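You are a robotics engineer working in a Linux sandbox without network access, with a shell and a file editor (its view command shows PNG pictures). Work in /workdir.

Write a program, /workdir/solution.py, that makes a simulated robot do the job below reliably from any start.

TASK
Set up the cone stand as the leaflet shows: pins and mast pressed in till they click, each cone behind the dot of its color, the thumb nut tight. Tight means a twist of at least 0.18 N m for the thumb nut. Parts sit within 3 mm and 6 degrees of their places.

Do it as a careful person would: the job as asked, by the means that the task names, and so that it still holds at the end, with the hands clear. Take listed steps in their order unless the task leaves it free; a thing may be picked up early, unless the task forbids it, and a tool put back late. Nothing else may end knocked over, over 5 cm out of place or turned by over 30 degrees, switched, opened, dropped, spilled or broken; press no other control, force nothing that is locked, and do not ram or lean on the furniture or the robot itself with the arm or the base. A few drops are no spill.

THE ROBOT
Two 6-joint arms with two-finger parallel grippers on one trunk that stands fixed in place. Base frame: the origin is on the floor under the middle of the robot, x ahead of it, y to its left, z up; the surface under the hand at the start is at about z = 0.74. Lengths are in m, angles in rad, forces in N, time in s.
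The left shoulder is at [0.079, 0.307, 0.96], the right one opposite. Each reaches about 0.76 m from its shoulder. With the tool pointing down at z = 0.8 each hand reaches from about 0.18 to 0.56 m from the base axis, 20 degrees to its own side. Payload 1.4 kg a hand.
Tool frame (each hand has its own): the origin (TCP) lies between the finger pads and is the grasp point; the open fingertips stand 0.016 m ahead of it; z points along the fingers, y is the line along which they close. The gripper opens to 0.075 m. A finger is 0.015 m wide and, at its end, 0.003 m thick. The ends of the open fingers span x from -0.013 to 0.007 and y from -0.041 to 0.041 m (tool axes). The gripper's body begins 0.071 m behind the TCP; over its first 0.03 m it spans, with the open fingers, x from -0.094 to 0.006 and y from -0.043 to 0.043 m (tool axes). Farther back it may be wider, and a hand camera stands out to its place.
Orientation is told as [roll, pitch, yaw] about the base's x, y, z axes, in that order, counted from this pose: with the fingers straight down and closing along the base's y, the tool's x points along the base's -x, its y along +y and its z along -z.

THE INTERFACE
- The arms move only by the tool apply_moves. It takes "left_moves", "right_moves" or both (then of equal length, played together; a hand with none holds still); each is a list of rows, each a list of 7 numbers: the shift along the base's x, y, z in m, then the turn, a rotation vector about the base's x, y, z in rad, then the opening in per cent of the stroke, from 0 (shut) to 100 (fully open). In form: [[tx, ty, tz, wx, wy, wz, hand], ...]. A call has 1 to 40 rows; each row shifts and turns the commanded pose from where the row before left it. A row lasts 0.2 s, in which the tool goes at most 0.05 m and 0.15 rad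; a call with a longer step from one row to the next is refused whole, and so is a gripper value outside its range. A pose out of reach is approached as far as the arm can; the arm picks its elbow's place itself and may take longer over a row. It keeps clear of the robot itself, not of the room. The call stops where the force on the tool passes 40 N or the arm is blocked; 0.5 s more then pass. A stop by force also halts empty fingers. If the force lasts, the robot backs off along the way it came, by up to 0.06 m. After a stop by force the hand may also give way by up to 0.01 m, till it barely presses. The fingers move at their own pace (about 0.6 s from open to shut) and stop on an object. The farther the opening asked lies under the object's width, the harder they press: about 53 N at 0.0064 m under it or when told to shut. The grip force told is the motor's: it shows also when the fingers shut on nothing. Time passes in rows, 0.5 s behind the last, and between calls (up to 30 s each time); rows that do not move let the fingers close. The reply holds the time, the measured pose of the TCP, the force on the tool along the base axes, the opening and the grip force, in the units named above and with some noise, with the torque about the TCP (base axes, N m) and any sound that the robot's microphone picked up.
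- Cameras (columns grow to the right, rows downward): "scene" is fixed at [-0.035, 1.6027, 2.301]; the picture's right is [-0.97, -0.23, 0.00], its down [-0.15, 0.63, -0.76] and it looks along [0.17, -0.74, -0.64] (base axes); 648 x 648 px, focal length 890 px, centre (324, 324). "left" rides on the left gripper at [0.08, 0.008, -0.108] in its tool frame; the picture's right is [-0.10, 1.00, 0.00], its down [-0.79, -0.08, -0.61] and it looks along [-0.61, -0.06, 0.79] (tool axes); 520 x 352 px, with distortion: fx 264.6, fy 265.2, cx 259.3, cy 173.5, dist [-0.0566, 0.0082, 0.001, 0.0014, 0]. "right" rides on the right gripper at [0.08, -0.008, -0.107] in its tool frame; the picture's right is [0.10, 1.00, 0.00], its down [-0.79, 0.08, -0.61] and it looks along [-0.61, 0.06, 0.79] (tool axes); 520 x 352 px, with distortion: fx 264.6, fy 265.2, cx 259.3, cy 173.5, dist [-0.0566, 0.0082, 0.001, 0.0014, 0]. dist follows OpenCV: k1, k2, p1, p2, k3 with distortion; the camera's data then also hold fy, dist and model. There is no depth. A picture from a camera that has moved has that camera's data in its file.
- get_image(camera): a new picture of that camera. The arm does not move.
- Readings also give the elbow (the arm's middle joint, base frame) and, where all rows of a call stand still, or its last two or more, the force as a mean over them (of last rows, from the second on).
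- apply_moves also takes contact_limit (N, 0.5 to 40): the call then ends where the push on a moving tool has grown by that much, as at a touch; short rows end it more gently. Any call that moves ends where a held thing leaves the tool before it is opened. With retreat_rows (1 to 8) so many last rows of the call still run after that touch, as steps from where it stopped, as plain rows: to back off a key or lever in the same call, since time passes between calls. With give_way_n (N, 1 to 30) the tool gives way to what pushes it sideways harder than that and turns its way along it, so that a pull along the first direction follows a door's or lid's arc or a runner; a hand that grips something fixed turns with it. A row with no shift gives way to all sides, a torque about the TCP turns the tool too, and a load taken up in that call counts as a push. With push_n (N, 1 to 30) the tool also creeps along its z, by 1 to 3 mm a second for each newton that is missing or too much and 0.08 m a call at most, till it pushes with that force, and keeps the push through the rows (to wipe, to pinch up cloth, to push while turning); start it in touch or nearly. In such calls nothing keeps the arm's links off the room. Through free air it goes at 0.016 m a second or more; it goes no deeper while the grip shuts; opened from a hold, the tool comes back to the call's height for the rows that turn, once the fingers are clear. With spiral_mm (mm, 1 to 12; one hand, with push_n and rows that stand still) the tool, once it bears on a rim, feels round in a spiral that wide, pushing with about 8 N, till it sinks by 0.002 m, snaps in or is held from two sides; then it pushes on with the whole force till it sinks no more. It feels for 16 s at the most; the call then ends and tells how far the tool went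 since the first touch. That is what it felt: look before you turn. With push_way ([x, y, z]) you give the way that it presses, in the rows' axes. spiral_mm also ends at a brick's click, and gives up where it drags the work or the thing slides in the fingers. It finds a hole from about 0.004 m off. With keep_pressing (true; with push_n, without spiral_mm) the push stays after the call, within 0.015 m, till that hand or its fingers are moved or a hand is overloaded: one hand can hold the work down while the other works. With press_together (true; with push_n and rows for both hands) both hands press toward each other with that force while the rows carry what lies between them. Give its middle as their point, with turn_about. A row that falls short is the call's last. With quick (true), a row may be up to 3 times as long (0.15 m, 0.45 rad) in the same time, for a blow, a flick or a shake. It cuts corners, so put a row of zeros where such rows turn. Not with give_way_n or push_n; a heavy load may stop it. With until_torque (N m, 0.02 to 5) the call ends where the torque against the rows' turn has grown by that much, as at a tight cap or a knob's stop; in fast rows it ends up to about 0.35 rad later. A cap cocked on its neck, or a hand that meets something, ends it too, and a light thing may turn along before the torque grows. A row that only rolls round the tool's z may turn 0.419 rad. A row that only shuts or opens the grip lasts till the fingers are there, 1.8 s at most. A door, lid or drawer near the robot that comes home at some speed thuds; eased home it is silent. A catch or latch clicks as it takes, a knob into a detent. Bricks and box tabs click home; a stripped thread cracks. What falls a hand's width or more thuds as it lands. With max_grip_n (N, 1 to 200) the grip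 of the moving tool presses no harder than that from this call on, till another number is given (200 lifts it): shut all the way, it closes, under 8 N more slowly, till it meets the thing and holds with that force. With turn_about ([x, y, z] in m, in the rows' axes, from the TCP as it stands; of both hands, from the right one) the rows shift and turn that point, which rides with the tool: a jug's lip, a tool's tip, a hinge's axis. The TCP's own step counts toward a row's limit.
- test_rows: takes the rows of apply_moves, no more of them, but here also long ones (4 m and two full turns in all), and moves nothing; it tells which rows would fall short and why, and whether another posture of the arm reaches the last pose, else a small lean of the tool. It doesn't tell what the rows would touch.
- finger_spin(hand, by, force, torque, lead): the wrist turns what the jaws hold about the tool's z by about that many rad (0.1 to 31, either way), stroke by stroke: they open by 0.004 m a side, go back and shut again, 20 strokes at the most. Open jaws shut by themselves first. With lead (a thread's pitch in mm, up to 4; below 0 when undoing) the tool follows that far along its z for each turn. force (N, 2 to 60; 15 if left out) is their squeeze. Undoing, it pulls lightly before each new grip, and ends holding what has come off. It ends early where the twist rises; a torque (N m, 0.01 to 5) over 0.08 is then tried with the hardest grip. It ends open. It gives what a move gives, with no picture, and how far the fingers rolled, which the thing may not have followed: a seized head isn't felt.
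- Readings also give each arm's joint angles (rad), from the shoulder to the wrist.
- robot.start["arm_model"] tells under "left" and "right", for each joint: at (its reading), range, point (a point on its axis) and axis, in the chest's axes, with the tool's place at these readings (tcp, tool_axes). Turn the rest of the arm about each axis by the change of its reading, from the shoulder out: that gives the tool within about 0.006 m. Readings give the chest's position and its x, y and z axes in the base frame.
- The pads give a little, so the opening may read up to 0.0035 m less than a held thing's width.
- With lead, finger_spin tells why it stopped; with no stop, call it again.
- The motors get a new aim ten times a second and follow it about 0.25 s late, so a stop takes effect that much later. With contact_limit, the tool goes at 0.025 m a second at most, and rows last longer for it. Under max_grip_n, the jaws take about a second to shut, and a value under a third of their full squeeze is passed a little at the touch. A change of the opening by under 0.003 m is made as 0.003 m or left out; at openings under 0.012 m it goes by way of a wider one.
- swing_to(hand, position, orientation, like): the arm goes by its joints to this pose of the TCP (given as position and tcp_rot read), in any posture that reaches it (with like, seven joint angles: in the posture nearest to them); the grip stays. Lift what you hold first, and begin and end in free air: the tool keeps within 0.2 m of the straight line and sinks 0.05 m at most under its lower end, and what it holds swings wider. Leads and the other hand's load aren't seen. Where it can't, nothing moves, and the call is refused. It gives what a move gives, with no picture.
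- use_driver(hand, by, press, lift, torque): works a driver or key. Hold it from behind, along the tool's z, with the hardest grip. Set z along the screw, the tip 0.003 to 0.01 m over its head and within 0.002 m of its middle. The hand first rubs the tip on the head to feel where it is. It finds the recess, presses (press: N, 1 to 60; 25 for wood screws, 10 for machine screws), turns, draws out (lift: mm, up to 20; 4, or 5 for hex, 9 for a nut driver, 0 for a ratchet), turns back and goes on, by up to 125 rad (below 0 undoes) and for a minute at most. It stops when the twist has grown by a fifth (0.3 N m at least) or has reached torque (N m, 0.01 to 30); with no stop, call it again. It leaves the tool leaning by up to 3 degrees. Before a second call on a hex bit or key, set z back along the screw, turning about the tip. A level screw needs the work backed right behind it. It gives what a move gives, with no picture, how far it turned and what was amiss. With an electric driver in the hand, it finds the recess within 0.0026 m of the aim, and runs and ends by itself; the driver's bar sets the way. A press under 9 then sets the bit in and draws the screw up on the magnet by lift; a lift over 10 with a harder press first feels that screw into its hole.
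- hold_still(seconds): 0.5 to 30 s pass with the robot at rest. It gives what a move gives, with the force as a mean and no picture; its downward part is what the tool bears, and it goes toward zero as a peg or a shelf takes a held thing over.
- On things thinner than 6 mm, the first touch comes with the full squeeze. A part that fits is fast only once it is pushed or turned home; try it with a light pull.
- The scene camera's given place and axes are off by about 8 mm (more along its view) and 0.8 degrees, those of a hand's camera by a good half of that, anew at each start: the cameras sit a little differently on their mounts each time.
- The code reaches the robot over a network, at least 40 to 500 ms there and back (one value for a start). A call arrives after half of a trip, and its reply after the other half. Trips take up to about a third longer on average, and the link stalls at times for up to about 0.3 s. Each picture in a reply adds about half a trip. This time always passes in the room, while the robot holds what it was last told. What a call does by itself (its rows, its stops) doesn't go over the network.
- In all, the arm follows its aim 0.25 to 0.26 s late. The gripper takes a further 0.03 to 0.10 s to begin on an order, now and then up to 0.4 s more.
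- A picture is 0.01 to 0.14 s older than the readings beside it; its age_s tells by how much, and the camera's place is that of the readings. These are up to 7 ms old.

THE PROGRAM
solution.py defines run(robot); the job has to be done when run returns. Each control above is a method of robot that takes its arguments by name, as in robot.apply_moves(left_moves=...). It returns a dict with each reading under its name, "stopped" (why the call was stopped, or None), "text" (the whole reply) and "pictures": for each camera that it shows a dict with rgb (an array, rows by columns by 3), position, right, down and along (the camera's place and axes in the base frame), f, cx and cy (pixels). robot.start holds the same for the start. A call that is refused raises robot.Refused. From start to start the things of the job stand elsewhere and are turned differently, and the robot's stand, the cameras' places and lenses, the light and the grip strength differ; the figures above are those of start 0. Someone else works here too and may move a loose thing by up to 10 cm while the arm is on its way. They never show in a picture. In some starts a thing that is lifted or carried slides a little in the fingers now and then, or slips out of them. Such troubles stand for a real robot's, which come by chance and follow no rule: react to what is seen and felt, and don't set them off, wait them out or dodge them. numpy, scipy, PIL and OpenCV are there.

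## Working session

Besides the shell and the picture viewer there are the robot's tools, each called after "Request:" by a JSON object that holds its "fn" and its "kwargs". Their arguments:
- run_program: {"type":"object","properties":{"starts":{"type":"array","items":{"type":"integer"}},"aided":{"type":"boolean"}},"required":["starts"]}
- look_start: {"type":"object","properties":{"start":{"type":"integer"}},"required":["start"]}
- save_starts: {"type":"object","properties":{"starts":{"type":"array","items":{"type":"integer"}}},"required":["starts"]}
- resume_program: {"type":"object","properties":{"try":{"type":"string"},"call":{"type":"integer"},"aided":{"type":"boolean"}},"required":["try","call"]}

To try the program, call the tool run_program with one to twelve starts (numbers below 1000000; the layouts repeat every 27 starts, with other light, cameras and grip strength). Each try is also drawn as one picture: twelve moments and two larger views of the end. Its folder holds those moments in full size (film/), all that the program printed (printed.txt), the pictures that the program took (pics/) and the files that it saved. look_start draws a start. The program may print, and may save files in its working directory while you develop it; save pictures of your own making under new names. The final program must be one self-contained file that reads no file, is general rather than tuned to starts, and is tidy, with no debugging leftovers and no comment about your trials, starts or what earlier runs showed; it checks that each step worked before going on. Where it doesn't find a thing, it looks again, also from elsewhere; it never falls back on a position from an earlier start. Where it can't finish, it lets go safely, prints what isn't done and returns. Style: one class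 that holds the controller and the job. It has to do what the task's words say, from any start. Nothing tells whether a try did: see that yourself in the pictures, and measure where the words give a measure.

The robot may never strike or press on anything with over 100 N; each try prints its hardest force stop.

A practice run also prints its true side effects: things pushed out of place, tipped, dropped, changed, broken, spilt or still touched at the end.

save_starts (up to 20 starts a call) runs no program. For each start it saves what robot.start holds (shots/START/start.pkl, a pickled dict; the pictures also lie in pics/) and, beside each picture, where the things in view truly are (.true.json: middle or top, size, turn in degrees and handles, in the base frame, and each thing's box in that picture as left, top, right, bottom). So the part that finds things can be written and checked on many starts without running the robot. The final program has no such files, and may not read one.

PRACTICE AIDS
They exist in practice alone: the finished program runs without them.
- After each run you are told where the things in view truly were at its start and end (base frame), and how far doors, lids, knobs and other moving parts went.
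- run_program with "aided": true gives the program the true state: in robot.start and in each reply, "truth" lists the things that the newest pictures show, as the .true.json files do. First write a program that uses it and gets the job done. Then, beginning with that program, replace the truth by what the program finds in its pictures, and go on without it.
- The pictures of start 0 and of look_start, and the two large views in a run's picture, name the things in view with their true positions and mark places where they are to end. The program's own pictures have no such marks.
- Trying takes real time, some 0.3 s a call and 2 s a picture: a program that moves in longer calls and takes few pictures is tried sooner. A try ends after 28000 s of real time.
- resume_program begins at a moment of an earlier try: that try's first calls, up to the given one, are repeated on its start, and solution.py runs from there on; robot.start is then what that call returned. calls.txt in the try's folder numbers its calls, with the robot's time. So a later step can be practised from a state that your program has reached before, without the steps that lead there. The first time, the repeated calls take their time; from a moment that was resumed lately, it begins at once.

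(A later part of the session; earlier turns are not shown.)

```bash
cd /workdir && cat src/f_plan.py; cat dev.py
```

```text
    # ---- planning a grasp

    def grasp_pose(self, part, way):
        """The tool's pose for taking a part.

        A way gives the hand's azimuth in the part's frame, its lean, its roll, the share of the part's
        tilt that it follows, and how far past the part's middle it grips.
        """
        spec, tipped = GRIPS[part.kind], np.cross(UP, part.frame[:3, 2])
        level = turn(-unit(tipped) * tilt_of(part.frame) * (1 - way.follow * (tilt_of(part.frame) > 5 * DEG)))
        frame = pose(carry(part.frame @ spin(way.azimuth), (way.past, 0, spec.height)), level @ part.frame[:3, :3])
        tool = (frame @ spin(way.azimuth) @ pose(rotation=turn((way.roll, 0, 0)))
                @ hand_pose((0, 0, 0), 0, way.lean) @ shift(z=-spec.ahead))
        tips = balls_at(tool, hand_balls(spec.wide)[:FINGER_BALLS])
        return pose(frame[:3, 2] * max(0.0, TABLE + 2 * MM - (tips[:, 2] - tips[:, 3]).min())) @ tool

    def ease(self, hand, tools, opening, others, own, least=0.15):
        """Up to 1: how much room the joints and the hand have at all of some poses; 0 if too little.

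        Only the gripper's body has to keep clear of the blocks called own.
        """
        poses = []
        for tool in tools:
            poses.append(self.joints(hand, tool))
            if joint_room(poses[-1]) < 0.25 * least:
                return 0.0
        worst = 1.0
        for q in poses:
            balls = self.balls(hand, q, opening, False)
            worst = min(worst, joint_room(q) / 0.2, clearance(balls, others) / 0.015,
                        clearance(balls[FINGER_BALLS:], own) / 0.015)
            if worst < least:
                return 0.0
        return worst * (1 - 0.04 * abs(poses[0][5]) - 0.1 * abs(poses[0][4] - math.pi / 2))

    def surroundings(self, part, place=None):
        """The blocks of other things, and those of a part and of what it sits in or goes into."""
        parent = part.parent if place is None else place.parent
        spot = (part.frame if place is None else place_frame(place))[:2, 3]
        near = [p for p in self.parts if p is part or p.frame is not None and parent is not None and (
            p is self.base is parent or p.kind != 'rack' and norm(p.frame[:2, 3] - spot) < 0.01)]
        own = [piece for p in near if p is not part or place is None for piece in blocks_of(p)]
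        return np.array(self.blocks(near)), np.array([floor(TRAY - 0.004)] + self.rims + own)

    def taking(self, hand, part, way, others, own, least=0.15):
        spec, tool = GRIPS[part.kind], self.grasp_pose(part, way)
        tools = [tool, shift(z=spec.lift) @ tool, tool @ shift(z=-0.045), tool @ shift(z=-0.09)]
        ease = self.ease(hand, tools, spec.wide, others, own, least)
        if ease > 0 and tool[2, 3] < RIM + 0.04:
            tips = np.vstack([balls_at(tool, hand_balls(width)[:FINGER_BALLS]) for width in (spec.wide, spec.width)])
            ease *= np.clip(0.6 + clearance(tips, self.rims) / 0.01, 0.25, 1)
        return ease

    def styles(self, part, fetching):
        """Each hand's name with each lean and offset that it may hold a part with."""
        grips = [(lean, 0) for lean in GRIPS[part.kind].leans] + FETCHING.get(part.kind, []) * fetching
        return [(hand.name, *grip) for hand in self.hands for grip in grips]

    def takings(self, part, fetching=False):
        """For each style: the ease of the best way to take a part, and that way."""
        spec, blocks, found = GRIPS[part.kind], self.surroundings(part), {}
        fits = [(1, 0)] + [(0.5, 0), (0, 0)] * (tilt_of(part.frame) > 5 * DEG)
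        fits += [(1, roll) for roll in (-9, 9, -17, 17) if part.parent is None]
        for name, lean, past in self.styles(part, fetching):
            hand, best = self.hands[name == 'right'], (0.0, None)
            for follow, roll in fits:
                worth = 1 - (abs(roll) + (1 - follow) * tilt_of(part.frame) / DEG) / 30
                for azimuth in spec.azimuths if worth > best[0] else ():
                    way = Record(azimuth=azimuth * DEG, lean=lean * DEG, follow=follow, roll=roll * DEG, past=past * MM)
                    best = max(best, (worth * self.taking(hand, part, way, *blocks), way), key=lambda pair: pair[0])
            found[name, lean, past] = best
        return found

    def settings(self, hand, part, grip, place):
        """The ease of setting a part down at a place, for each turn about the place's z."""
        spec, blocks, eases = GRIPS[part.kind], self.surroundings(part, place), {}
        for angle in spec.turns:
            tool = place_frame(place) @ spin(angle * DEG) @ inverse(grip)
            tools = [tool, shift(z=place.entry + HOVER) @ tool, tool @ shift(z=-0.05)]
            eases[angle] = self.ease(hand, tools, spec.width + 0.014, *blocks)
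        return eases

    @staticmethod
    def widest_stroke(eases):
        """The longest run of turns (degrees, lowest and highest) that are all easy."""
        runs = [list(run) for easy, run in itertools.groupby(range(-360, 360, 15), lambda a: eases[a % 360] > 0.35)
                if easy]
        longest = max(runs, key=len, default=[0])
        return longest[0], longest[-1]

    def leavings(self, part, place, styles):
        """For each style: the ease of the best way to set a part down at a place."""
        return {(name, *grip): max(self.settings(self.hands[name == 'right'], part, plain_grip(part, *grip), place).values())
                for name, *grip in styles}

    def softness(self, hand, tool, point):
        """How far the command has to lead for each newton that a point is pressed down with."""
        q = self.joints_for(hand, tool)
        pressing = q + lead_for(hand.side, q, point, -UP)
        return norm(place_of(forward(hand.side, pressing)[0]) - place_of(forward(hand.side, q)[0]))

    def firm_plan(self, part):
        """The grasp of a part in its place that presses it best, or turns it farthest at a stroke."""
        plans = []
        for (name, lean, _), (ease, way) in self.takings(part).items():
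            hand = self.hands[name == 'right']
            if ease > 0 and part is self.nut:
                low, high = self.widest_stroke(self.settings(hand, part, plain_grip(part, lean), part.place))
                middle = Record(azimuth=(low + high) / 2 * DEG, lean=lean * DEG, follow=1, roll=0, past=0)
                way = middle if self.taking(hand, part, middle, *self.surroundings(part)) else way
                ease = min(ease, 0.5) * min(high - low, 165) / 165 * (1 - 0.005 * lean)
            elif ease > 0:
                ease = min(ease, 0.5) * MM / self.softness(hand, self.grasp_pose(part, way), place_of(part.frame))
            plans.append(Record(part=part, hand=hand, way=way, ease=ease))
        best = max(plans, key=lambda plan: plan.ease)
        if best.ease == 0:
            raise RuntimeError(f'there is no way to fasten the {part.kind}')
        return best

    def pair_up(self, part, place, takings, leavings):
        """The best plan that takes a part to a place; its ease is 0 if there is none."""
        def ease(style):
            _, lean, past = style
            worth = (1 - 0.012 * abs(lean - GRIPS[part.kind].leans[0])) * (0.85 - 0.003 * abs(past) if past else 1)
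            return min(takings[style][0], leavings.get(style, 0)) * worth

        style = max(takings, key=ease)
        return Record(part=part, place=place, hand=self.hands[style[0] == 'right'], way=takings[style][1], ease=ease(style))

    def next_plan(self, parts, places):
        """Shares places out among parts and chooses what to do first: far places before near ones."""
        takings = [self.takings(part) for part in parts]
        leavings = [self.leavings(parts[0], place, takings[0]) for place in places]
        table = [[self.pair_up(part, place, taking, leaving) for place, leaving in zip(places, leavings)]
                 for part, taking in zip(parts, takings)]
        choices = [[row[k] for row, k in zip(table, order)] for order in itertools.permutations(range(len(places)))]
        plans = max((plans for plans in choices if all(p.part.colour == p.place.colour for p in plans)),
                    key=lambda plans: sum(math.log(plan.ease + 0.01) for plan in plans))
        return max(plans, key=lambda plan: (
            min(plan.ease, 0.4), round(norm(place_of(place_frame(plan.place)) - shoulder(plan.hand.side)), 2),
            plan.ease))

    def spare_places(self, part, keep_out=()):
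        """Places on free, level ground where a part can be set down, the best first."""
        half_x, half_y, radius = np.array(SHAPES[part.kind][0][:3]) * MM
        reach = [int(size / CELL) * 2 + 1 for size in (half_x + radius + 0.008, 0.8 * half_y + radius + 0.008)]
        blocks, spots = np.array(self.clutter + self.part_blocks([part]) + list(keep_out)), []
        for ground, height in ((self.bare, TABLE), (self.tray, TRAY)):
            level = cv2.erode(np.uint8(ground), np.ones(reach, np.uint8))[::3, ::3] > 0
            for x, y in CELLS[::3, ::3][level]:
                away = math.hypot(x - 0.06, abs(y) - 0.3)
                if 0.24 < away < 0.55:
                    room = clearance(balls_at(shift(x, y, height), BALLS[part.kind]), blocks)
                    if room > 0.012:
                        spots.append((abs(away - 0.36) + 0.25 * abs(y) + 0.2 * norm(part.frame[:2, 3] - (x, y))
                                      - 4 * min(room, 0.045), x, y, height))
        chosen = []
        for _, *spot in sorted(spots):
            if len(chosen) < 20 and all(norm(np.subtract(spot, other)) > 0.045 for other in chosen):
                chosen.append(spot)
        return [new_place(part.kind, None, shift(*spot)) for spot in chosen]

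    def spare_place(self, part):
        """Where a held part can be put down for now."""
        for place in self.spare_places(part):
            if max(self.settings(part.hand, part, part.grip, place).values()) > 0:
                return place
        raise RuntimeError(f'there is no place to put the {part.kind} down')

    def spare_plan(self, part, places, keep_out=()):
        """A plan that sets a part down on the ground, from where it can reach one of its places; or None."""
        takings = {style: taking for style, taking in self.takings(part, True).items() if taking[0] > 0}
        onward = [self.leavings(part, place, self.styles(part, False)) for place in places]
        origin, best = part.frame, None
        for place in self.spare_places(part, keep_out) if takings and part.kind not in RACK_SEATS else ():
            plan = self.pair_up(part, place, takings, self.leavings(part, place, takings))
            if plan.ease > (best.ease if best else 0) and places:
                part.frame = place.seat
                again = self.takings(part)
                plan.ease = min(plan.ease, max(self.pair_up(part, None, again, leaving).ease for leaving in onward))
                part.frame = origin
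            if best is None or plan.ease > best.ease:
                best = plan
            if best.ease > 0.55:
                break
        return best if best and best.ease > 0 else None

    def clearing_plan(self, part):
        """A plan that takes away what keeps the hands from a part, or None.  The mast waits in its socket."""
        near = [other for other in self.parts if other is not part and other.kind in ORDER[1:] and not other.place
                and other.moves < 3 and norm(other.frame[:2, 3] - part.frame[:2, 3]) < 0.25]
        for other in sorted(near, key=lambda other: norm(other.frame[:2, 3] - part.frame[:2, 3])):
            frame, other.frame = other.frame, None
            helps = any(ease for ease, _ in self.takings(part, True).values())
            other.frame = frame
            if helps:
                plan = (self.next_plan([other], self.free_places('mast')) if other is self.mast
                        else self.spare_plan(other, [], [block(part.frame, 0, 0, 0.14, TABLE, TABLE + 0.1)]))
                if plan and plan.ease > 0:
                    return plan
        return None

    def best_move(self, parts, places):
        """The plan for the next of some parts, or for a move that makes it easier."""
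        plan = self.next_plan(parts, places)
        if plan.ease < 0.35 and plan.part.moves < 2 or plan.ease == 0 and plan.part.moves < 4:
            spare = self.spare_plan(plan.part, [place for place in places if place.colour == plan.part.colour])
            if spare and spare.ease > 1.4 * plan.ease:
                return spare
        return plan if plan.ease > 0 else self.clearing_plan(plan.part) or plan

import pickle, time, traceback, os, sys
np.set_printoptions(precision=1, suppress=True, linewidth=250)
RESUME = {}; STOP = None; LIMIT = 2500; MAX_TROUBLES = 6
class Logged:
    def __init__(s, robot): s.r = robot; s.start = robot.start; s.Refused = robot.Refused; s.n = 0; s.first = 0; s.truth = robot.start.get('truth'); s.t = 0; s.calls = []; s.out = open('log.txt', 'w', buffering=1)
    def say(s, *a): print(f'[{s.n} t{s.t:.0f}]', *a, file=s.out)
    def __getattr__(s, name):
        def call(**k):
            s.n += 1
            if s.t > LIMIT: raise Stop
            r = getattr(s.r, name)(**k)
            if r.get('truth'): s.truth = r['truth']
            s.t = r.get('time_s', s.t)
            extra = [l for l in r['text'].split('\n') if l and not l.startswith(('time_s', 'left_', 'right_', 'chest', 'stops so far')) and 'joints allow' not in l]
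            if extra and name != 'get_image': s.say('   >>', ' | '.join(extra)[:300])
            s.calls.append((s.n, name, {a: b for a, b in r.items() if a.startswith(('left_', 'right_', 'time'))}))
            return r
        return call
def show(f): return 'None' if f is None else f'{place_of(f)*1000} yaw {heading(f)/DEG:.1f} tilt {tilt_of(f)/DEG:.1f}'
KINDS = {'spool pin': 'pin', 'square mast': 'mast', 'cone holder': 'holder', 'thread guide bar': 'bar', 'thumb nut': 'nut'}
class Stop(BaseException): pass
class Dev(ConeStand):
    def __init__(s, robot):
        s.shots = []; s.jpegs = []; s.tag = ''; s.resumed = False; s.troubles = []; s.count = 0; s.bt = None
        if len(robot.start.get('pictures', ())) == 3: super().__init__(Logged(robot))
        else:
            s.robot = Logged(robot); t = round(robot.start['time_s'], 1)
            path = min(RESUME, key=lambda p: abs(s.load(p)['time'] - t)); s.__dict__.update(s.load(path)); s.robot.n = s.robot.first = s.calls; s.resumed = True
    def load(s, path):
        class U(pickle.Unpickler):
            def find_class(u, m, n): return Part if n == 'Part' else super().find_class(m, n)
        return U(open(path, 'rb')).load()
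    def note(s, *a): s.robot.say(*a)
    def state_copy(s): return [dict(kind=p.kind, colour=p.colour, frame=p.frame, seat=p.seat, parent=p.parent and s.parts.index(p.parent), hand=p.hand and p.hand.name, grip=p.grip, hold=p.hold, doubt=p.doubt, done=p.done, place=next((k for k, q in enumerate(s.places) if q is p.place), None)) for p in s.parts]
    def look(s, hand):
        shot = super().look(hand); o = s.other(hand)
        s.shots.append(dict(n=s.robot.n, file=s.robot.n + 1 - s.robot.first, tag=sys._getframe(1).f_code.co_name + ' ' + s.tag, hand=hand.name, q=hand.q, opening=hand.opening, state=s.state.copy(), mount=hand.mount, mounts=[h.mount for h in s.hands], camera=shot.camera,
            tool=s.tool(hand), other=s.tool(o), oq=o.q, oo=o.opening, f=shot.focal, c=shot.centre, lens=shot.lens, truth=s.robot.truth, parts=s.state_copy(), cream=hand.cream))
        s.jpegs.append(cv2.imencode('.jpg', shot.rgb[..., ::-1], [cv2.IMWRITE_JPEG_QUALITY, 96, cv2.IMWRITE_JPEG_SAMPLING_FACTOR, cv2.IMWRITE_JPEG_SAMPLING_FACTOR_444])[1])
        b = [t for t in s.robot.truth or () if 'stand base' in t['name']]
        if b: s.bt = shift(*b[0]['centre'][:2], TABLE) @ spin((b[0]['yaw'] + 90) * DEG)
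        return shot
    def error(s, part):
        if not s.robot.truth or s.bt is None or part.frame is None: return ''
        mid = carry(s.bt @ inverse(s.base.frame) @ part.frame, UP * SHAPES[part.kind][-1][-1] * MM / 2)
        c = [t for t in s.robot.truth if ('cone' if t['name'].endswith('thread cone') else KINDS.get(t['name'])) == part.kind]
        if not c: return ''
        t = min(c, key=lambda t: norm(mid - t['centre']))
        return f"ERR {(mid - t['centre']) * 1000} tilt {tilt_of(part.frame)/DEG:.1f}/{t['tilt']}"
    def survey(s):
        if s.resumed: return
        s.tag = 'survey'; super().survey(); s.note('base', show(s.base.frame), s.colours)
        for p in s.parts: s.note(' ', p.kind, p.colour or '', show(p.frame))
    def persist(s, step, *a):
        s.count += 1; s.checkpoint(f'{s.count:02d}_' + (s.unfitted()[0].kind if s.unfitted() else 'end'))
        if STOP and STOP(s, a): raise Stop
        def logged(*a):
            try: return step(*a)
            except Exception as e:
                s.note('TROUBLE', repr(e), [f'{f.name}:{f.lineno}' for f in traceback.extract_tb(e.__traceback__)][1:]); s.troubles.append(e)
                if len(s.troubles) >= MAX_TROUBLES: raise Stop
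                raise
        return super().persist(logged, *a)
    def recover(s):
        s.note('recover'); s.tag = 'recover'
        try: super().recover()
        except Exception as e:
            s.note('TROUBLE', repr(e), [f'{f.name}:{f.lineno}' for f in traceback.extract_tb(e.__traceback__)][1:]); raise
    def grasp(s, plan):
        s.tag = plan.part.kind; w = plan.way
        s.note('GRASP', plan.part.kind, plan.part.colour or '', plan.hand.name, f'az {w.azimuth/DEG:.0f} lean {w.lean/DEG:.0f} follow {w.follow} roll {w.roll/DEG:.0f} past {w.past*1000:.0f} ease {plan.ease:.2f}', show(plan.part.frame))
        g = super().grasp(plan); s.note(f'  shut {plan.hand.opening*1000:.1f}'); return g
    def fit_resting(s, part, shots, reach):
        fit = super().fit_resting(part, shots, reach)
        if s.tag != 'survey' and sys._getframe(1).f_code.co_name != 'confirm':
            s.note('  fit', sys._getframe(2).f_code.co_name, part.kind, fit and f'{fit.share:.2f} d {(place_of(fit.frame) - place_of(part.frame)) * 1000} z {fit.frame[2,3]*1000:.1f} tilt {tilt_of(fit.frame)/DEG:.1f}')
        return fit
    def deliver(s, part, place):
        s.note('DELIVER', part.kind, place.parent and place.parent.kind, show(place_frame(place))); s.place = place; super().deliver(part, place)
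    def scrub(s, part, goal, force):
        super().scrub(part, goal, force); f = s.tool(part.hand) @ part.grip
        s.note(f'  press scrub {force:.1f} at', (place_of(f) - place_of(place_frame(s.place))) * 1000, 'rot', gap(goal @ part.grip, f)[3:] / DEG)
    def measure(s, part, place=None, lookouts=(), most=1):
        super().measure(part, place, lookouts, most)
        if place: s.note('    at', gap(place_frame(s.place), part.frame)[:3] * 1000, s.error(part))
    def press(s, part, goal, forces, wiggle=0.0, quick=False):
        hand = part.hand
        try: super().press(part, goal, forces, wiggle, quick)
        finally:
            f = s.tool(hand) @ part.grip; g = gap(goal @ part.grip, f)
            s.note(f'  press {max(forces):.0f} w{wiggle:.1f} aim {((goal @ part.grip)[2,3] - place_frame(s.place)[2,3])*1000:.1f} at', (place_of(f) - place_of(place_frame(s.place))) * 1000, 'rot', g[3:] / DEG, 'F', hand.force)
    def lookouts(s, part, place, seated):
        o = super().lookouts(part, place, seated); w = s.other(part.hand)
        s.note('  lookouts', [(place_of(t @ w.mount) - carry(place_frame(place), UP * place.entry)) * 1000 for t in o]); return o
    def confirm(s, part, hand):
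        super().confirm(part, hand); s.note('  placed', part.done, s.error(part))
    def refit(s, part):
        s.note('REFIT', part.kind); s.place = part.place; super().refit(part)
    def softness(s, *a):
        v = super().softness(*a)
        if sys._getframe(1).f_code.co_name == 'press_home': s.note(f'  softness {v*1000:.1f}')
        return v
    def pull_base(s, goal):
        s.note('PULL', show(s.base.frame), '->', show(goal)); super().pull_base(goal); s.note('  base', show(s.base.frame))
    def checkpoint(s, name):
        s.calls = s.robot.n; s.time = s.robot.t
        d = {k: v for k, v in s.__dict__.items() if k not in ('robot', 'shots', 'resumed', 'jpegs')}; samples = [h.sample for h in s.hands]
        for h in s.hands: h.sample = Record(camera=h.sample.camera, hidden=h.sample.hidden, focal=h.sample.focal, centre=h.sample.centre, lens=h.sample.lens)
        open(f'cp_{name}.pkl', 'wb').write(dumps(d)); s.note('checkpoint', name, 'call', s.robot.n, f'cpu {time.process_time():.0f}')
    def save(s):
        pickle.dump(dict(shots=s.shots, calls=s.robot.calls), open('log.pkl', 'wb'))
        for k in range(0, len(s.jpegs), 200): pickle.dump(s.jpegs[k:k + 200], open(f'jpegs{k // 200}.pkl', 'wb'))
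import types
sys.modules['partmod'] = types.ModuleType('partmod'); sys.modules['partmod'].Part = Part; Part.__module__ = 'partmod'
dumps = pickle.dumps
def run(robot):
    s = Dev(robot)
    try: s.run()
    except Stop: pass
    except Exception as e: print('CRASH', repr(e)); s.note('CRASH', traceback.format_exc())
    finally: s.save()
```

```bash
cd /workdir && sed -n 1,240p src/g_job.py
```

```text
    # ---- taking a part

    def grasp(self, plan):
        """Closes the fingers on a part, which they follow by sight on their way in; returns its grip."""
        part, hand, spec = plan.part, plan.hand, GRIPS[plan.part.kind]
        self.park(self.other(hand))
        self.open_to(hand, spec.wide)
        self.travel(hand, self.grasp_pose(part, plan.way) @ shift(z=-0.09))
        for back in (0.04, 0.0):
            self.sight(plan, 0.012)
            self.slide(hand, self.grasp_pose(part, plan.way) @ shift(z=-back))
        self.sight(plan, 0.005)
        for _ in range(2):
            goal = self.grasp_pose(part, plan.way)
            if norm(place_of(goal) - place_of(self.tool(hand))) > 2 * MM:
                self.follow(hand, [self.joints_for(hand, goal)] * 2)
        grip = inverse(self.tool(hand)) @ part.frame
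        miss = carry(grip, UP * spec.height) - carry(inverse(goal) @ part.frame, UP * spec.height)
        if abs(miss[1]) > (spec.wide - spec.width) / 2 - MM or norm(miss) > 0.012:
            raise RuntimeError(f'the fingers did not get round the {part.kind}')
        self.shut(hand, spec.force)
        if not 0.7 * spec.width < hand.opening < spec.width + 0.007:
            raise RuntimeError(f'the fingers did not close on the {part.kind}')
        return between_pads(part, grip)

    def hold(self, plan):
        part, hand = plan.part, plan.hand
        part.grip = part.hold = self.grasp(plan)
        part.hand, hand.load, part.doubt = hand, part, None

    def take(self, plan):
        """Lifts a part clear of where it stands, and measures how it lies in the fingers."""
        part, hand, lift = plan.part, plan.hand, GRIPS[plan.part.kind].lift
        if plan.ease == 0:
            raise RuntimeError(f'there is no way to take the {part.kind}')
        self.hold(plan)
        part.moves += 1
        start, low, self.clicked = self.tool(hand), part.frame[2, 3], False
        sunk = SUNK[part.kind, 'rack'] * MM if part.parent is self.rack else 0.0
        if sunk and not self.draw_out(part, start, sunk - 5 * MM):
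            self.put_back(part, start, 'sticks in the rack')
        part.parent = None
        self.slide(hand, shift(z=lift) @ start, 0.007)
        self.measure(part)
        risen = part.frame[2, 3] - low
        if sunk and risen < sunk - 4 * MM:
            self.put_back(part, shift(z=-risen) @ self.tool(hand), 'has slid in the fingers')
        if risen < lift - 7 * MM:
            self.slide(hand, shift(z=lift - risen) @ self.tool(hand), 0.007)

    def put_back(self, part, tool, why):
        part.parent = self.rack
        self.bear(part.hand, tool, place_of(part.grip), [0 * UP] * 3)
        self.release(part)
        raise RuntimeError(f'the {part.kind} {why}')

    def draw_out(self, part, start, rise):
        """Draws a part up in short steps, so that the rack stays down if it sticks; tells whether it came."""
        hand, stalls, point = part.hand, 0, place_of(part.grip)
        while stalls < 5:
            before = self.tool(hand)[2, 3] - start[2, 3]
            if before > rise:
                return True
            self.bear(hand, shift(z=before + 0.009) @ start, point, [0.3 * stalls * UP] * (5 if stalls else 2), 0.8 * stalls)
            stalls += self.tool(hand)[2, 3] - start[2, 3] < before + 0.003
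            self.note('    draw', stalls, (place_of(self.tool(hand)) - place_of(start)) * 1000, turn_of(self.tool(hand) @ inverse(start)) / DEG)
        return False

    def sight(self, plan, reach):
        """Makes sure by a picture that the part is where it was, and that the grasp has room."""
        part, shot = plan.part, self.look(plan.hand)
        loose = part.parent in (None, self.rack)
        base = None if loose else self.see_base(shot)
        self.check_surroundings(shot)
        there = base is not None or self.relocate(part, shot, reach)
        if base is not None:
            part.frame = base @ inverse(self.base.frame) @ part.frame
        if not there and (reach > 0.01 or loose and there is not None):
            if loose:
                self.forget(part)
            raise RuntimeError(f'the {part.kind} is not where it was')
        if self.taking(plan.hand, part, plan.way, *self.surroundings(part), least=0.01) == 0:
            raise RuntimeError(f'there is no room to take the {part.kind} that way')

    # ---- setting a part down

    def deliver(self, part, place):
        """Carries a held part to its place, fits it there and lets go."""
        hand, eases = part.hand, self.settings(part.hand, part, part.grip, place)
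        low, high = self.widest_stroke(eases) if part is self.nut else (0, 0)
        angle = ((low + high) / 2 if high > low else max(eases, key=eases.get)) * DEG
        hovers = [self.seated(part, place, angle, place.entry + rise) for rise in (0.035, 0.022, HOVER)]
        self.park(self.other(hand))
        self.travel(hand, next((tool for tool in hovers if joint_room(self.joints(hand, tool)) > 0.04), hovers[-1]))
        self.insert(part, place, angle)
        self.finish(part, place, firm=False)

    def refit(self, part):
        """Takes a firm hold of a part that is in its place but not yet home, and brings it home."""
        place = part.place
        if part.refits >= 4:
            raise RuntimeError(f'the {part.kind} does not go home')
        self.hold(self.firm_plan(part))
        part.refits += 1
        if not place.free:
            self.insert(part, place, min(np.multiply(GRIPS[part.kind].turns, DEG),
                                         key=lambda angle: abs(wrap(angle - self.angle(part, place)))))
        self.finish(part, place, firm=True)

    @staticmethod
    def seated(part, place, angle, height=0.0, peck=(0, 0, 0)):
        """The tool's pose with a held part turned by an angle, at a height above its seat."""
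        return shift(*peck[:2], height) @ place_frame(place) @ spin(angle + peck[2]) @ inverse(part.grip)

    def height(self, part, place):
        """How far a held part is above its seat."""
        return (self.tool(part.hand) @ part.grip)[2, 3] - place_frame(place)[2, 3]

    def angle(self, part, place):
        """How far a held part is turned against its seat."""
        return heading(inverse(place_frame(place)) @ self.tool(part.hand) @ part.grip)

    def astray(self, part, place):
        """Whether a held part is too far to the side to be in its place."""
        return norm((self.tool(part.hand) @ part.grip)[:2, 3] - place_frame(place)[:2, 3]) > 2 * MM + 2 * place.slack

    def insert(self, part, place, angle):
        """Lines a held part up with its place and lowers it, again and again till it is in."""
        part.place = part.parent = None
        lookouts = self.lookouts(part, place, self.seated(part, place, angle))
        self.measure(part, place, lookouts)
        for attempt, peck in enumerate(PECKS):
            if attempt % 3 == 0 or self.height(part, place) > place.entry - 4 * MM or self.astray(part, place):
                self.line_up(part, place, lambda: self.seated(part, place, angle, place.entry + 3 * MM, peck), lookouts)
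            self.work_down(part, place, self.seated(part, place, angle, 0.0, peck))
            if place.parent is None:
                return
            self.measure(part, place, lookouts)
            if self.clicked or self.height(part, place) < place.deep and not self.astray(part, place):
                part.place = place
                return
        raise RuntimeError(f'the {part.kind} does not go in')

    def line_up(self, part, place, wanted, lookouts):
        """Brings a held part exactly to where it is wanted, just above where it will touch."""
        hand = part.hand

        def off():
            miss = gap(wanted() @ part.grip, self.tool(hand) @ part.grip)
            return max(norm(miss[:2]) / place.slack, abs(miss[2]) / (3 * MM), norm(miss[3:]) / (1.5 * DEG))

        for attempt in range(4):
            if norm(gap(wanted(), self.tool(hand))[:2]) > 0.03 and self.height(part, place) > place.entry:
                self.travel(hand, shift(z=HOVER) @ wanted())
            for again in range(4):
                self.stroke(hand, wanted())
                self.note('    stroke', gap(wanted() @ part.grip, self.tool(hand) @ part.grip) * ((1000,) * 3 + (57,) * 3), 'sag', hand.sag * 1000, 'lag', hand.lag * 1000)
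                if off() < 1 + again / 4:
                    break
            self.measure(part, place, lookouts, 2)
            if off() < 1.8 + attempt / 3:
                return

    def work_down(self, part, place, goal):
        """Lowers a part as far as it goes, shaking or scrubbing it where it sticks."""
        stalls = 0
        for _ in range(20):
            before = self.height(part, place)
            inside = before < place.entry - 0.005
            aim = max(before - (0.025 if inside and place.slack > 0.8 * MM else 0.008), place.free - 3 * MM)
            if inside and stalls % 2:
                self.scrub(part, shift(z=aim) @ goal, 0.7 * (stalls - 1))
            else:
                self.press(part, shift(z=aim) @ goal, [1.5 * stalls] * (6 if stalls else 3), 0.8 * stalls)
            now = self.height(part, place)
            stalls = 0 if now < (before + aim) / 2 - MM else stalls + 1
            if now < place.free + 0.5 * MM or stalls > (1 if now > place.entry - 3 * MM else 3) or (
                    stalls and self.astray(part, place)):
                return

    def press(self, part, goal, forces, wiggle=0.0, quick=False):
        """Pushes a held part down, with one force a row."""
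        self.bear(part.hand, goal, place_of(part.grip), [-UP * force for force in forces], wiggle, quick)

    def scrub(self, part, goal, force):
        """Presses a held part lightly down while the hand twists it to and fro and bears round its sides."""
        hand, frame, path, pushes = part.hand, goal @ part.grip, [], []
        for k in range(1, 17):
            side = 1.3 * math.sin(math.pi * k / 16) * np.array([math.cos(1.2 * k), math.sin(1.2 * k), 0])
            path.append(self.joints_for(hand, frame @ spin(4.5 * DEG * math.sin(math.pi * k / 4)) @ inverse(part.grip)))
            pushes.append(lead_for(hand.side, path[-1], place_of(frame), side - UP * force))
        self.follow(hand, path, pushes)

    def finish(self, part, place, firm):
        """Fastens a part that is in, lets go and checks it.  Only a firm hold is strained to its limit."""
        hand = part.hand
        if place.parent is not None and part.kind == self.unfitted()[0].kind:
            part.done = not place.free or (self.screw_down if part is self.nut else self.press_home)(part, place, firm)
        self.release(part, place)
        self.confirm(part, hand)

    def press_home(self, part, place, firm):
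        """Presses harder and harder, and tells whether the part has clicked home."""
        goal = self.seated(part, place, self.angle(part, place))
        most = (0.26 if firm else 0.19) / self.softness(part.hand, goal, place_of(place_frame(place)))
        for peak in (15, 21, 27, 32, 37, 42):
            if peak < most and not self.clicked:
                self.press(part, goal, peak * PULSE, quick=peak > 25)
        if firm and not self.clicked:
            self.measure(part, place, self.lookouts(part, place, goal))
            return part.refits > 2 and self.height(part, place) < 1.5 * MM
        return self.clicked

    def screw_down(self, nut, place, firm):
        """Turns the nut clockwise, stroke by stroke, till it stands fast from the start of a stroke."""
        hand, spec, force, resisted = nut.hand, GRIPS['nut'], GRIPS['nut'].force, False
        low, high = np.multiply(self.widest_stroke(self.settings(hand, nut, nut.grip, place)), DEG)
        if high - low < (10 if firm else 85) * DEG:
            return False
        middle, marks = (low + high) / 2, np.linspace(high - 15 * DEG, low, math.ceil((high - low) / (40 * DEG) + 0.6))
        at = middle + wrap(self.angle(nut, place) - middle)
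        height = nut.seat[2, 3] - place.seat[2, 3] if firm else place.free
        nut.grip = pose(UP * spec.ahead, nut.grip[:3, :3]) @ shift(z=-spec.height)

        def swing(end, push=None):
            """Turns the hand about the stud, clear of the bar; returns the twist that it reads at the end."""
            nonlocal at
            tools = [self.seated(nut, place, angle, max(height, 3.5 * MM))
                     for angle in np.linspace(at, end, int(abs(end - at) / 0.135) + 2)]
            path, stud = [self.joints_for(hand, tool) for tool in tools[1:] + tools[-1:]], place_of(place_frame(place))
            self.follow(hand, path, None if push is None else [lead_for(hand.side, q, stud, -UP * push) for q in path])
            lag = turn_of(self.tool(hand) @ inverse(tools[-1]))[2]
            self.note(f'    swing {at/DEG:.0f}->{end/DEG:.0f} h {height*1000:.1f} Tz {hand.torque[2]:.2f} lag {lag:.3f} open {hand.opening*1000:.1f}', (place_of(self.tool(hand)) - place_of(tools[-1])) * 1000)
            at = end
            return (hand.torque[2] + lag * JOINT_STIFFNESS[5]) / 2

        def go_back():
            self.open_to(hand, spec.width + 0.013)
            for _ in range(3):
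```

```bash
cd /workdir && sed -n 240,480p src/g_job.py
```

```text
            for _ in range(3):
                swing(high)
                if norm(gap(self.seated(nut, place, high, max(height, 3.5 * MM)), self.tool(hand))[:3]) < 2.5 * MM:
                    break

        self.park(self.other(hand))
        go_back()
        idle = {mark: swing(mark, 0.0) for mark in marks}
        for stroke in range(int(10 * 2 * math.pi / (high - low)) + 10):
            go_back()
            self.shut(hand, force)
            for mark in marks if height < 1.3 * MM or resisted or stroke == 0 else marks[-1:]:
                height = max(0.0, height - PITCH * (at - mark) / (2 * math.pi))
                twist = swing(mark, 3.0 if height > place.free - PITCH else 0.0) - idle[mark]
                if twist > STIFF:
                    break
            if resisted and twist > TIGHT and mark == marks[0]:
                return True
            resisted = twist > STIFF
            force = min(55, force * (1 + 0.2 * resisted))
        return False

    def release(self, part, place=None):
        """Lets go of a part at a place, or where it sits, and backs off."""
        hand, place = part.hand, place or part.place or new_place(part.kind, part.parent, part.seat)
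        rest = np.clip(self.height(part, place), 0, place.free) * (not part.done)
        self.open_to(hand, max(hand.opening, GRIPS[part.kind].width) + 0.014)
        part.hand = hand.load = None
        self.lodge(part, place, rest)
        self.slide(hand, self.tool(hand) @ shift(z=-0.05))

    def confirm(self, part, hand):
        """Checks by sight that a part has stayed where it was put."""
        shots = [self.look(hand)]
        if part.place is None:
            if not self.relocate(part, shots[0], 0.008):
                self.forget(part)
            return
        shots.append(self.look(self.other(hand)))
        for shot in shots:
            self.see_base(shot)
        for shot in shots:
            self.mark_gripper(shot)
        fit = self.fit_against_stand(part, part.frame, spread(MM, MM, 3 * MM, 0.02, 0.02, 0.04), shots, outline_of(part))
        self.note('confirm', part.kind, np.round(fit.shares, 2).tolist(), fit.step * ((1000,) * 3 + (57,) * 3))
        if max(fit.shares) < 0.35 and not self.relocate(part, shots[0], 0.008):
            self.forget(part)
            raise RuntimeError(f'the {part.kind} has not stayed in its place')
        if part.done and part.kind not in RACK_SEATS and fit.step[2] > 2.2 * MM and part.refits < 2:
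            part.done, part.seat = False, part.seat @ shift(z=fit.step[2])
            self.put(part, part.parent.frame @ part.seat)

    # ---- bringing the base within reach

    def base_goal(self):
        """Where the base can be pulled to, between the trays and on the table; None if it may stay."""
        start = self.base.frame
        rim = frame_lines(0 * UP, *BASE_HALF, (16, 8))[:, :3]
        trays = cv2.dilate(np.uint8(self.tray), np.ones((7, 7), np.uint8))
        near = 0.395 - 0.7 * max(0.0, -0.06 - start[1, 3])    # the left arm has to reach its socket
        for pull in np.arange(start[0, 3] - near, 0.039, -0.005):
            for side in (0.0, 0.007, -0.007, 0.014, -0.014, 0.021, -0.021):
                goal = shift(-pull, side) @ start
                swept = np.vstack([carry(shift(-pull * share, side * share) @ start, rim) for share in (0.4, 0.7, 1)])
                front = carry(goal, line((-0.048, -0.13, 0), (-0.048, 0.13, 0), 20)[:, :3])
                if not on_map(trays, swept).any() and on_map(self.bare, front).mean() > 0.8:
                    return goal
        return None

    def bring_base_near(self):
        """Pulls the base toward the robot if the arms could not reach over its mast."""
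        while self.pulls < 4 and (goal := self.base_goal()) is not None:
            swept = [block(frame, *BASE_HALF, 0.0, TABLE, TABLE + 0.1)
                     for frame in (goal, shift(*(place_of(goal) + place_of(self.base.frame)) / 2) @ spin(heading(goal)))]
            loose = [part for part in self.parts if part.kind in ('holder', 'cone', 'bar', 'nut') and not part.place
                     and clearance(balls_at(part.frame, BALLS[part.kind]), swept) < 0.008]
            if loose:
                plan = self.spare_plan(loose[0], [], swept)
                if plan is None:
                    self.pulls += 4
                    return
                self.take(plan)
                self.deliver(plan.part, plan.place)
                self.find_lost()
            else:
                self.pull_base(goal)

    def pull_base(self, goal):
        handles = [self.socket] * (not self.mast.place) + [part for part in self.parts if part.done and part.kind in ('pin', 'mast')]
        move, plans = goal @ inverse(self.base.frame), []
        for handle in handles:
            for (name, *_), (ease, way) in self.takings(handle).items():
                hand = self.hands[name == 'right']
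                if ease > 0 and joint_room(self.joints(hand, move @ self.grasp_pose(handle, way))) > 0.05:
                    plans.append(Record(part=handle, hand=hand, way=way, ease=ease - 3 * abs(handle.seat[1, 3])))
        if not plans:
            self.pulls += 4
            return
        plan = max(plans, key=lambda plan: plan.ease)
        hand, before = plan.hand, self.base.frame
        self.grasp(plan)
        self.pulls += 1
        if norm(gap(before, self.base.frame)[:2]) < 0.01:
            start = self.tool(hand)
            self.drag(hand, move @ start)
            self.state[-3:-1] += (place_of(self.tool(hand)) - place_of(start))[:2]
            self.put(self.base, on_table(*self.state[-3:]))
        self.open_to(hand, GRIPS[plan.part.kind].wide)
        self.slide(hand, self.tool(hand) @ shift(z=-0.06))
        self.seek_base(hand)

    def drag(self, hand, goal):
        """Takes the tool to a pose level with it, by tugs as hard as what it holds needs."""
        force, way = 10.0, unit((place_of(goal) - place_of(self.tool(hand))) * (1, 1, 0))
        for _ in range(16):
            rest = (place_of(goal) - place_of(self.tool(hand))) @ way
            if rest < 0.008 or force > 30:
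                return
            step = min(rest, 0.024)
            self.bear(hand, pose((step - rest) * way) @ goal, 0 * UP, np.outer(PULSE, force * way))
            moved = rest - (place_of(goal) - place_of(self.tool(hand))) @ way
            self.note(f'    drag {force:.0f} rest {rest*1000:.1f} moved {moved*1000:.1f}', gap(goal, self.tool(hand)) * ((1000,) * 3 + (57,) * 3), hand.force)
            force += max(0.0, 4 * (0.8 - moved / step))

    # ---- the job

    def all_places(self):
        places = [new_place('mast', self.base, pose(SOCKET - UP * 0.024), 24, 5, 15, 2, 0.6),
                  new_place('bar', self.mast, shift(z=0.162), 28, 0, 2.8, 2, 0.6),
                  new_place('nut', self.bar, shift(z=0.016), 12, 6.5, 9.2, 1, 0.6)]
        for hole, colour in zip(HOLES, self.colours):
            places += [new_place('pin', self.base, pose(hole - UP * 0.012), 12, 4, 8, 1, 0.6),
                       new_place('holder', self.base, pose(hole), 70, 0, 3, 1, 1.0),
                       new_place('cone', self.base, pose(hole + UP * 0.0035), 66, 0, 3, 1, 1.5, colour)]
        return places

    def free_places(self, kind):
        return [place for place in self.places
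                if place.kind == kind and all(part.place is not place for part in self.parts)]

    def unfitted(self):
        """The parts that are not yet home, in the leaflet's order."""
        return [part for kind in ORDER for part in self.parts if part.kind == kind and not part.done]

    def fit_next(self):
        """Fits one more part, or moves one to where it can be taken better."""
        self.find_lost()
        kind = self.unfitted()[0].kind
        parts, places = [part for part in self.unfitted() if part.kind == kind], self.free_places(kind)
        held = next((hand.load for hand in self.hands if hand.load), None)
        if held is None:
            self.bring_base_near()
            for part in parts:
                if part.place:
                    self.refit(part)
                    return
            plan = self.best_move(parts, places)
            self.take(plan)
            held, places = plan.part, [plan.place]
        elif held is self.mast:
            places = self.free_places('mast')
        options = [(max(self.settings(held.hand, held, held.grip, place).values()), place) for place in places
                   if place.kind == held.kind and (place.parent is None or place.colour == held.colour)]
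        ease, place = max(options, key=lambda option: option[0], default=(0, None))
        self.deliver(held, place if ease > 0 else self.spare_place(held))

    def check_hold(self, hand):
        """Raises if the hand's load has left the fingers."""
        part = hand.load
        if part is not None and hand.order == 0 and hand.opening < 0.6 * GRIPS[part.kind].width:
            if part.place or part.parent:
                self.release(part)
            else:
                part.frame, part.hand, hand.load = self.tool(hand) @ part.grip, None, None
                self.forget(part)
            raise RuntimeError(f'the {part.kind} has left the fingers')

    def recover(self):
        """Frees both hands from whatever they touch, and looks for the base."""
        for hand in sorted(self.hands, key=lambda hand: hand.load is not None):
            self.stay(hand, 2)
            self.check_hold(hand)
            if hand.load and (hand.load.place or hand.load.parent):
                self.release(hand.load)
            tool, room_at = self.tool(hand), self.gauge(hand)
            if hand.load is not None:
                ways = [shift(z=rise) @ tool for rise in (0.08, 0.05, 0.03)]
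            else:
                self.open_to(hand, max(hand.opening + 0.012, 0.02))
                ways = [tool @ shift(z=-back) for back in (0.06, 0.03)]
            ways = [way for way in ways if joint_room(q := self.joints(hand, way)) > 0.02 and room_at(q) > room_at(hand.q)]
            if ways and room_at(hand.q) < 0.02:
                self.slide(hand, ways[0], 0.007)
            if hand.load is None:
                self.park(hand)
        self.seek_base(min(self.hands, key=lambda hand: hand.load is not None))

    def persist(self, step):
        """Does a step; if it fails, recovers and does it again."""
        for attempt in range(ATTEMPTS):
            try:
                if attempt:
                    self.recover()
                return step()
            except Exception as trouble:
                print(f'Trouble: {trouble}.')
        raise RuntimeError('a step keeps failing')

    def let_go(self):
        """Sets down what is held and takes both hands clear."""
        for hand in self.hands:
            if hand.load is not None:
                self.deliver(hand.load, self.spare_place(hand.load))
        for hand in self.hands:
            self.park(hand)

    def run(self):
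        try:
            self.survey()
            for _ in range(40):
                if self.unfitted():
                    self.persist(self.fit_next)
        except RuntimeError as trouble:
            print(f'Giving up: {trouble}.')
        try:
            self.persist(self.let_go)
        except RuntimeError:
            print('The hands could not be cleared.')
        missing = [part.kind for part in self.unfitted()]
        print('Not fitted: ' + ', '.join(missing) if missing else 'The cone stand is set up.')


def run(robot):
    ConeStand(robot).run()
```

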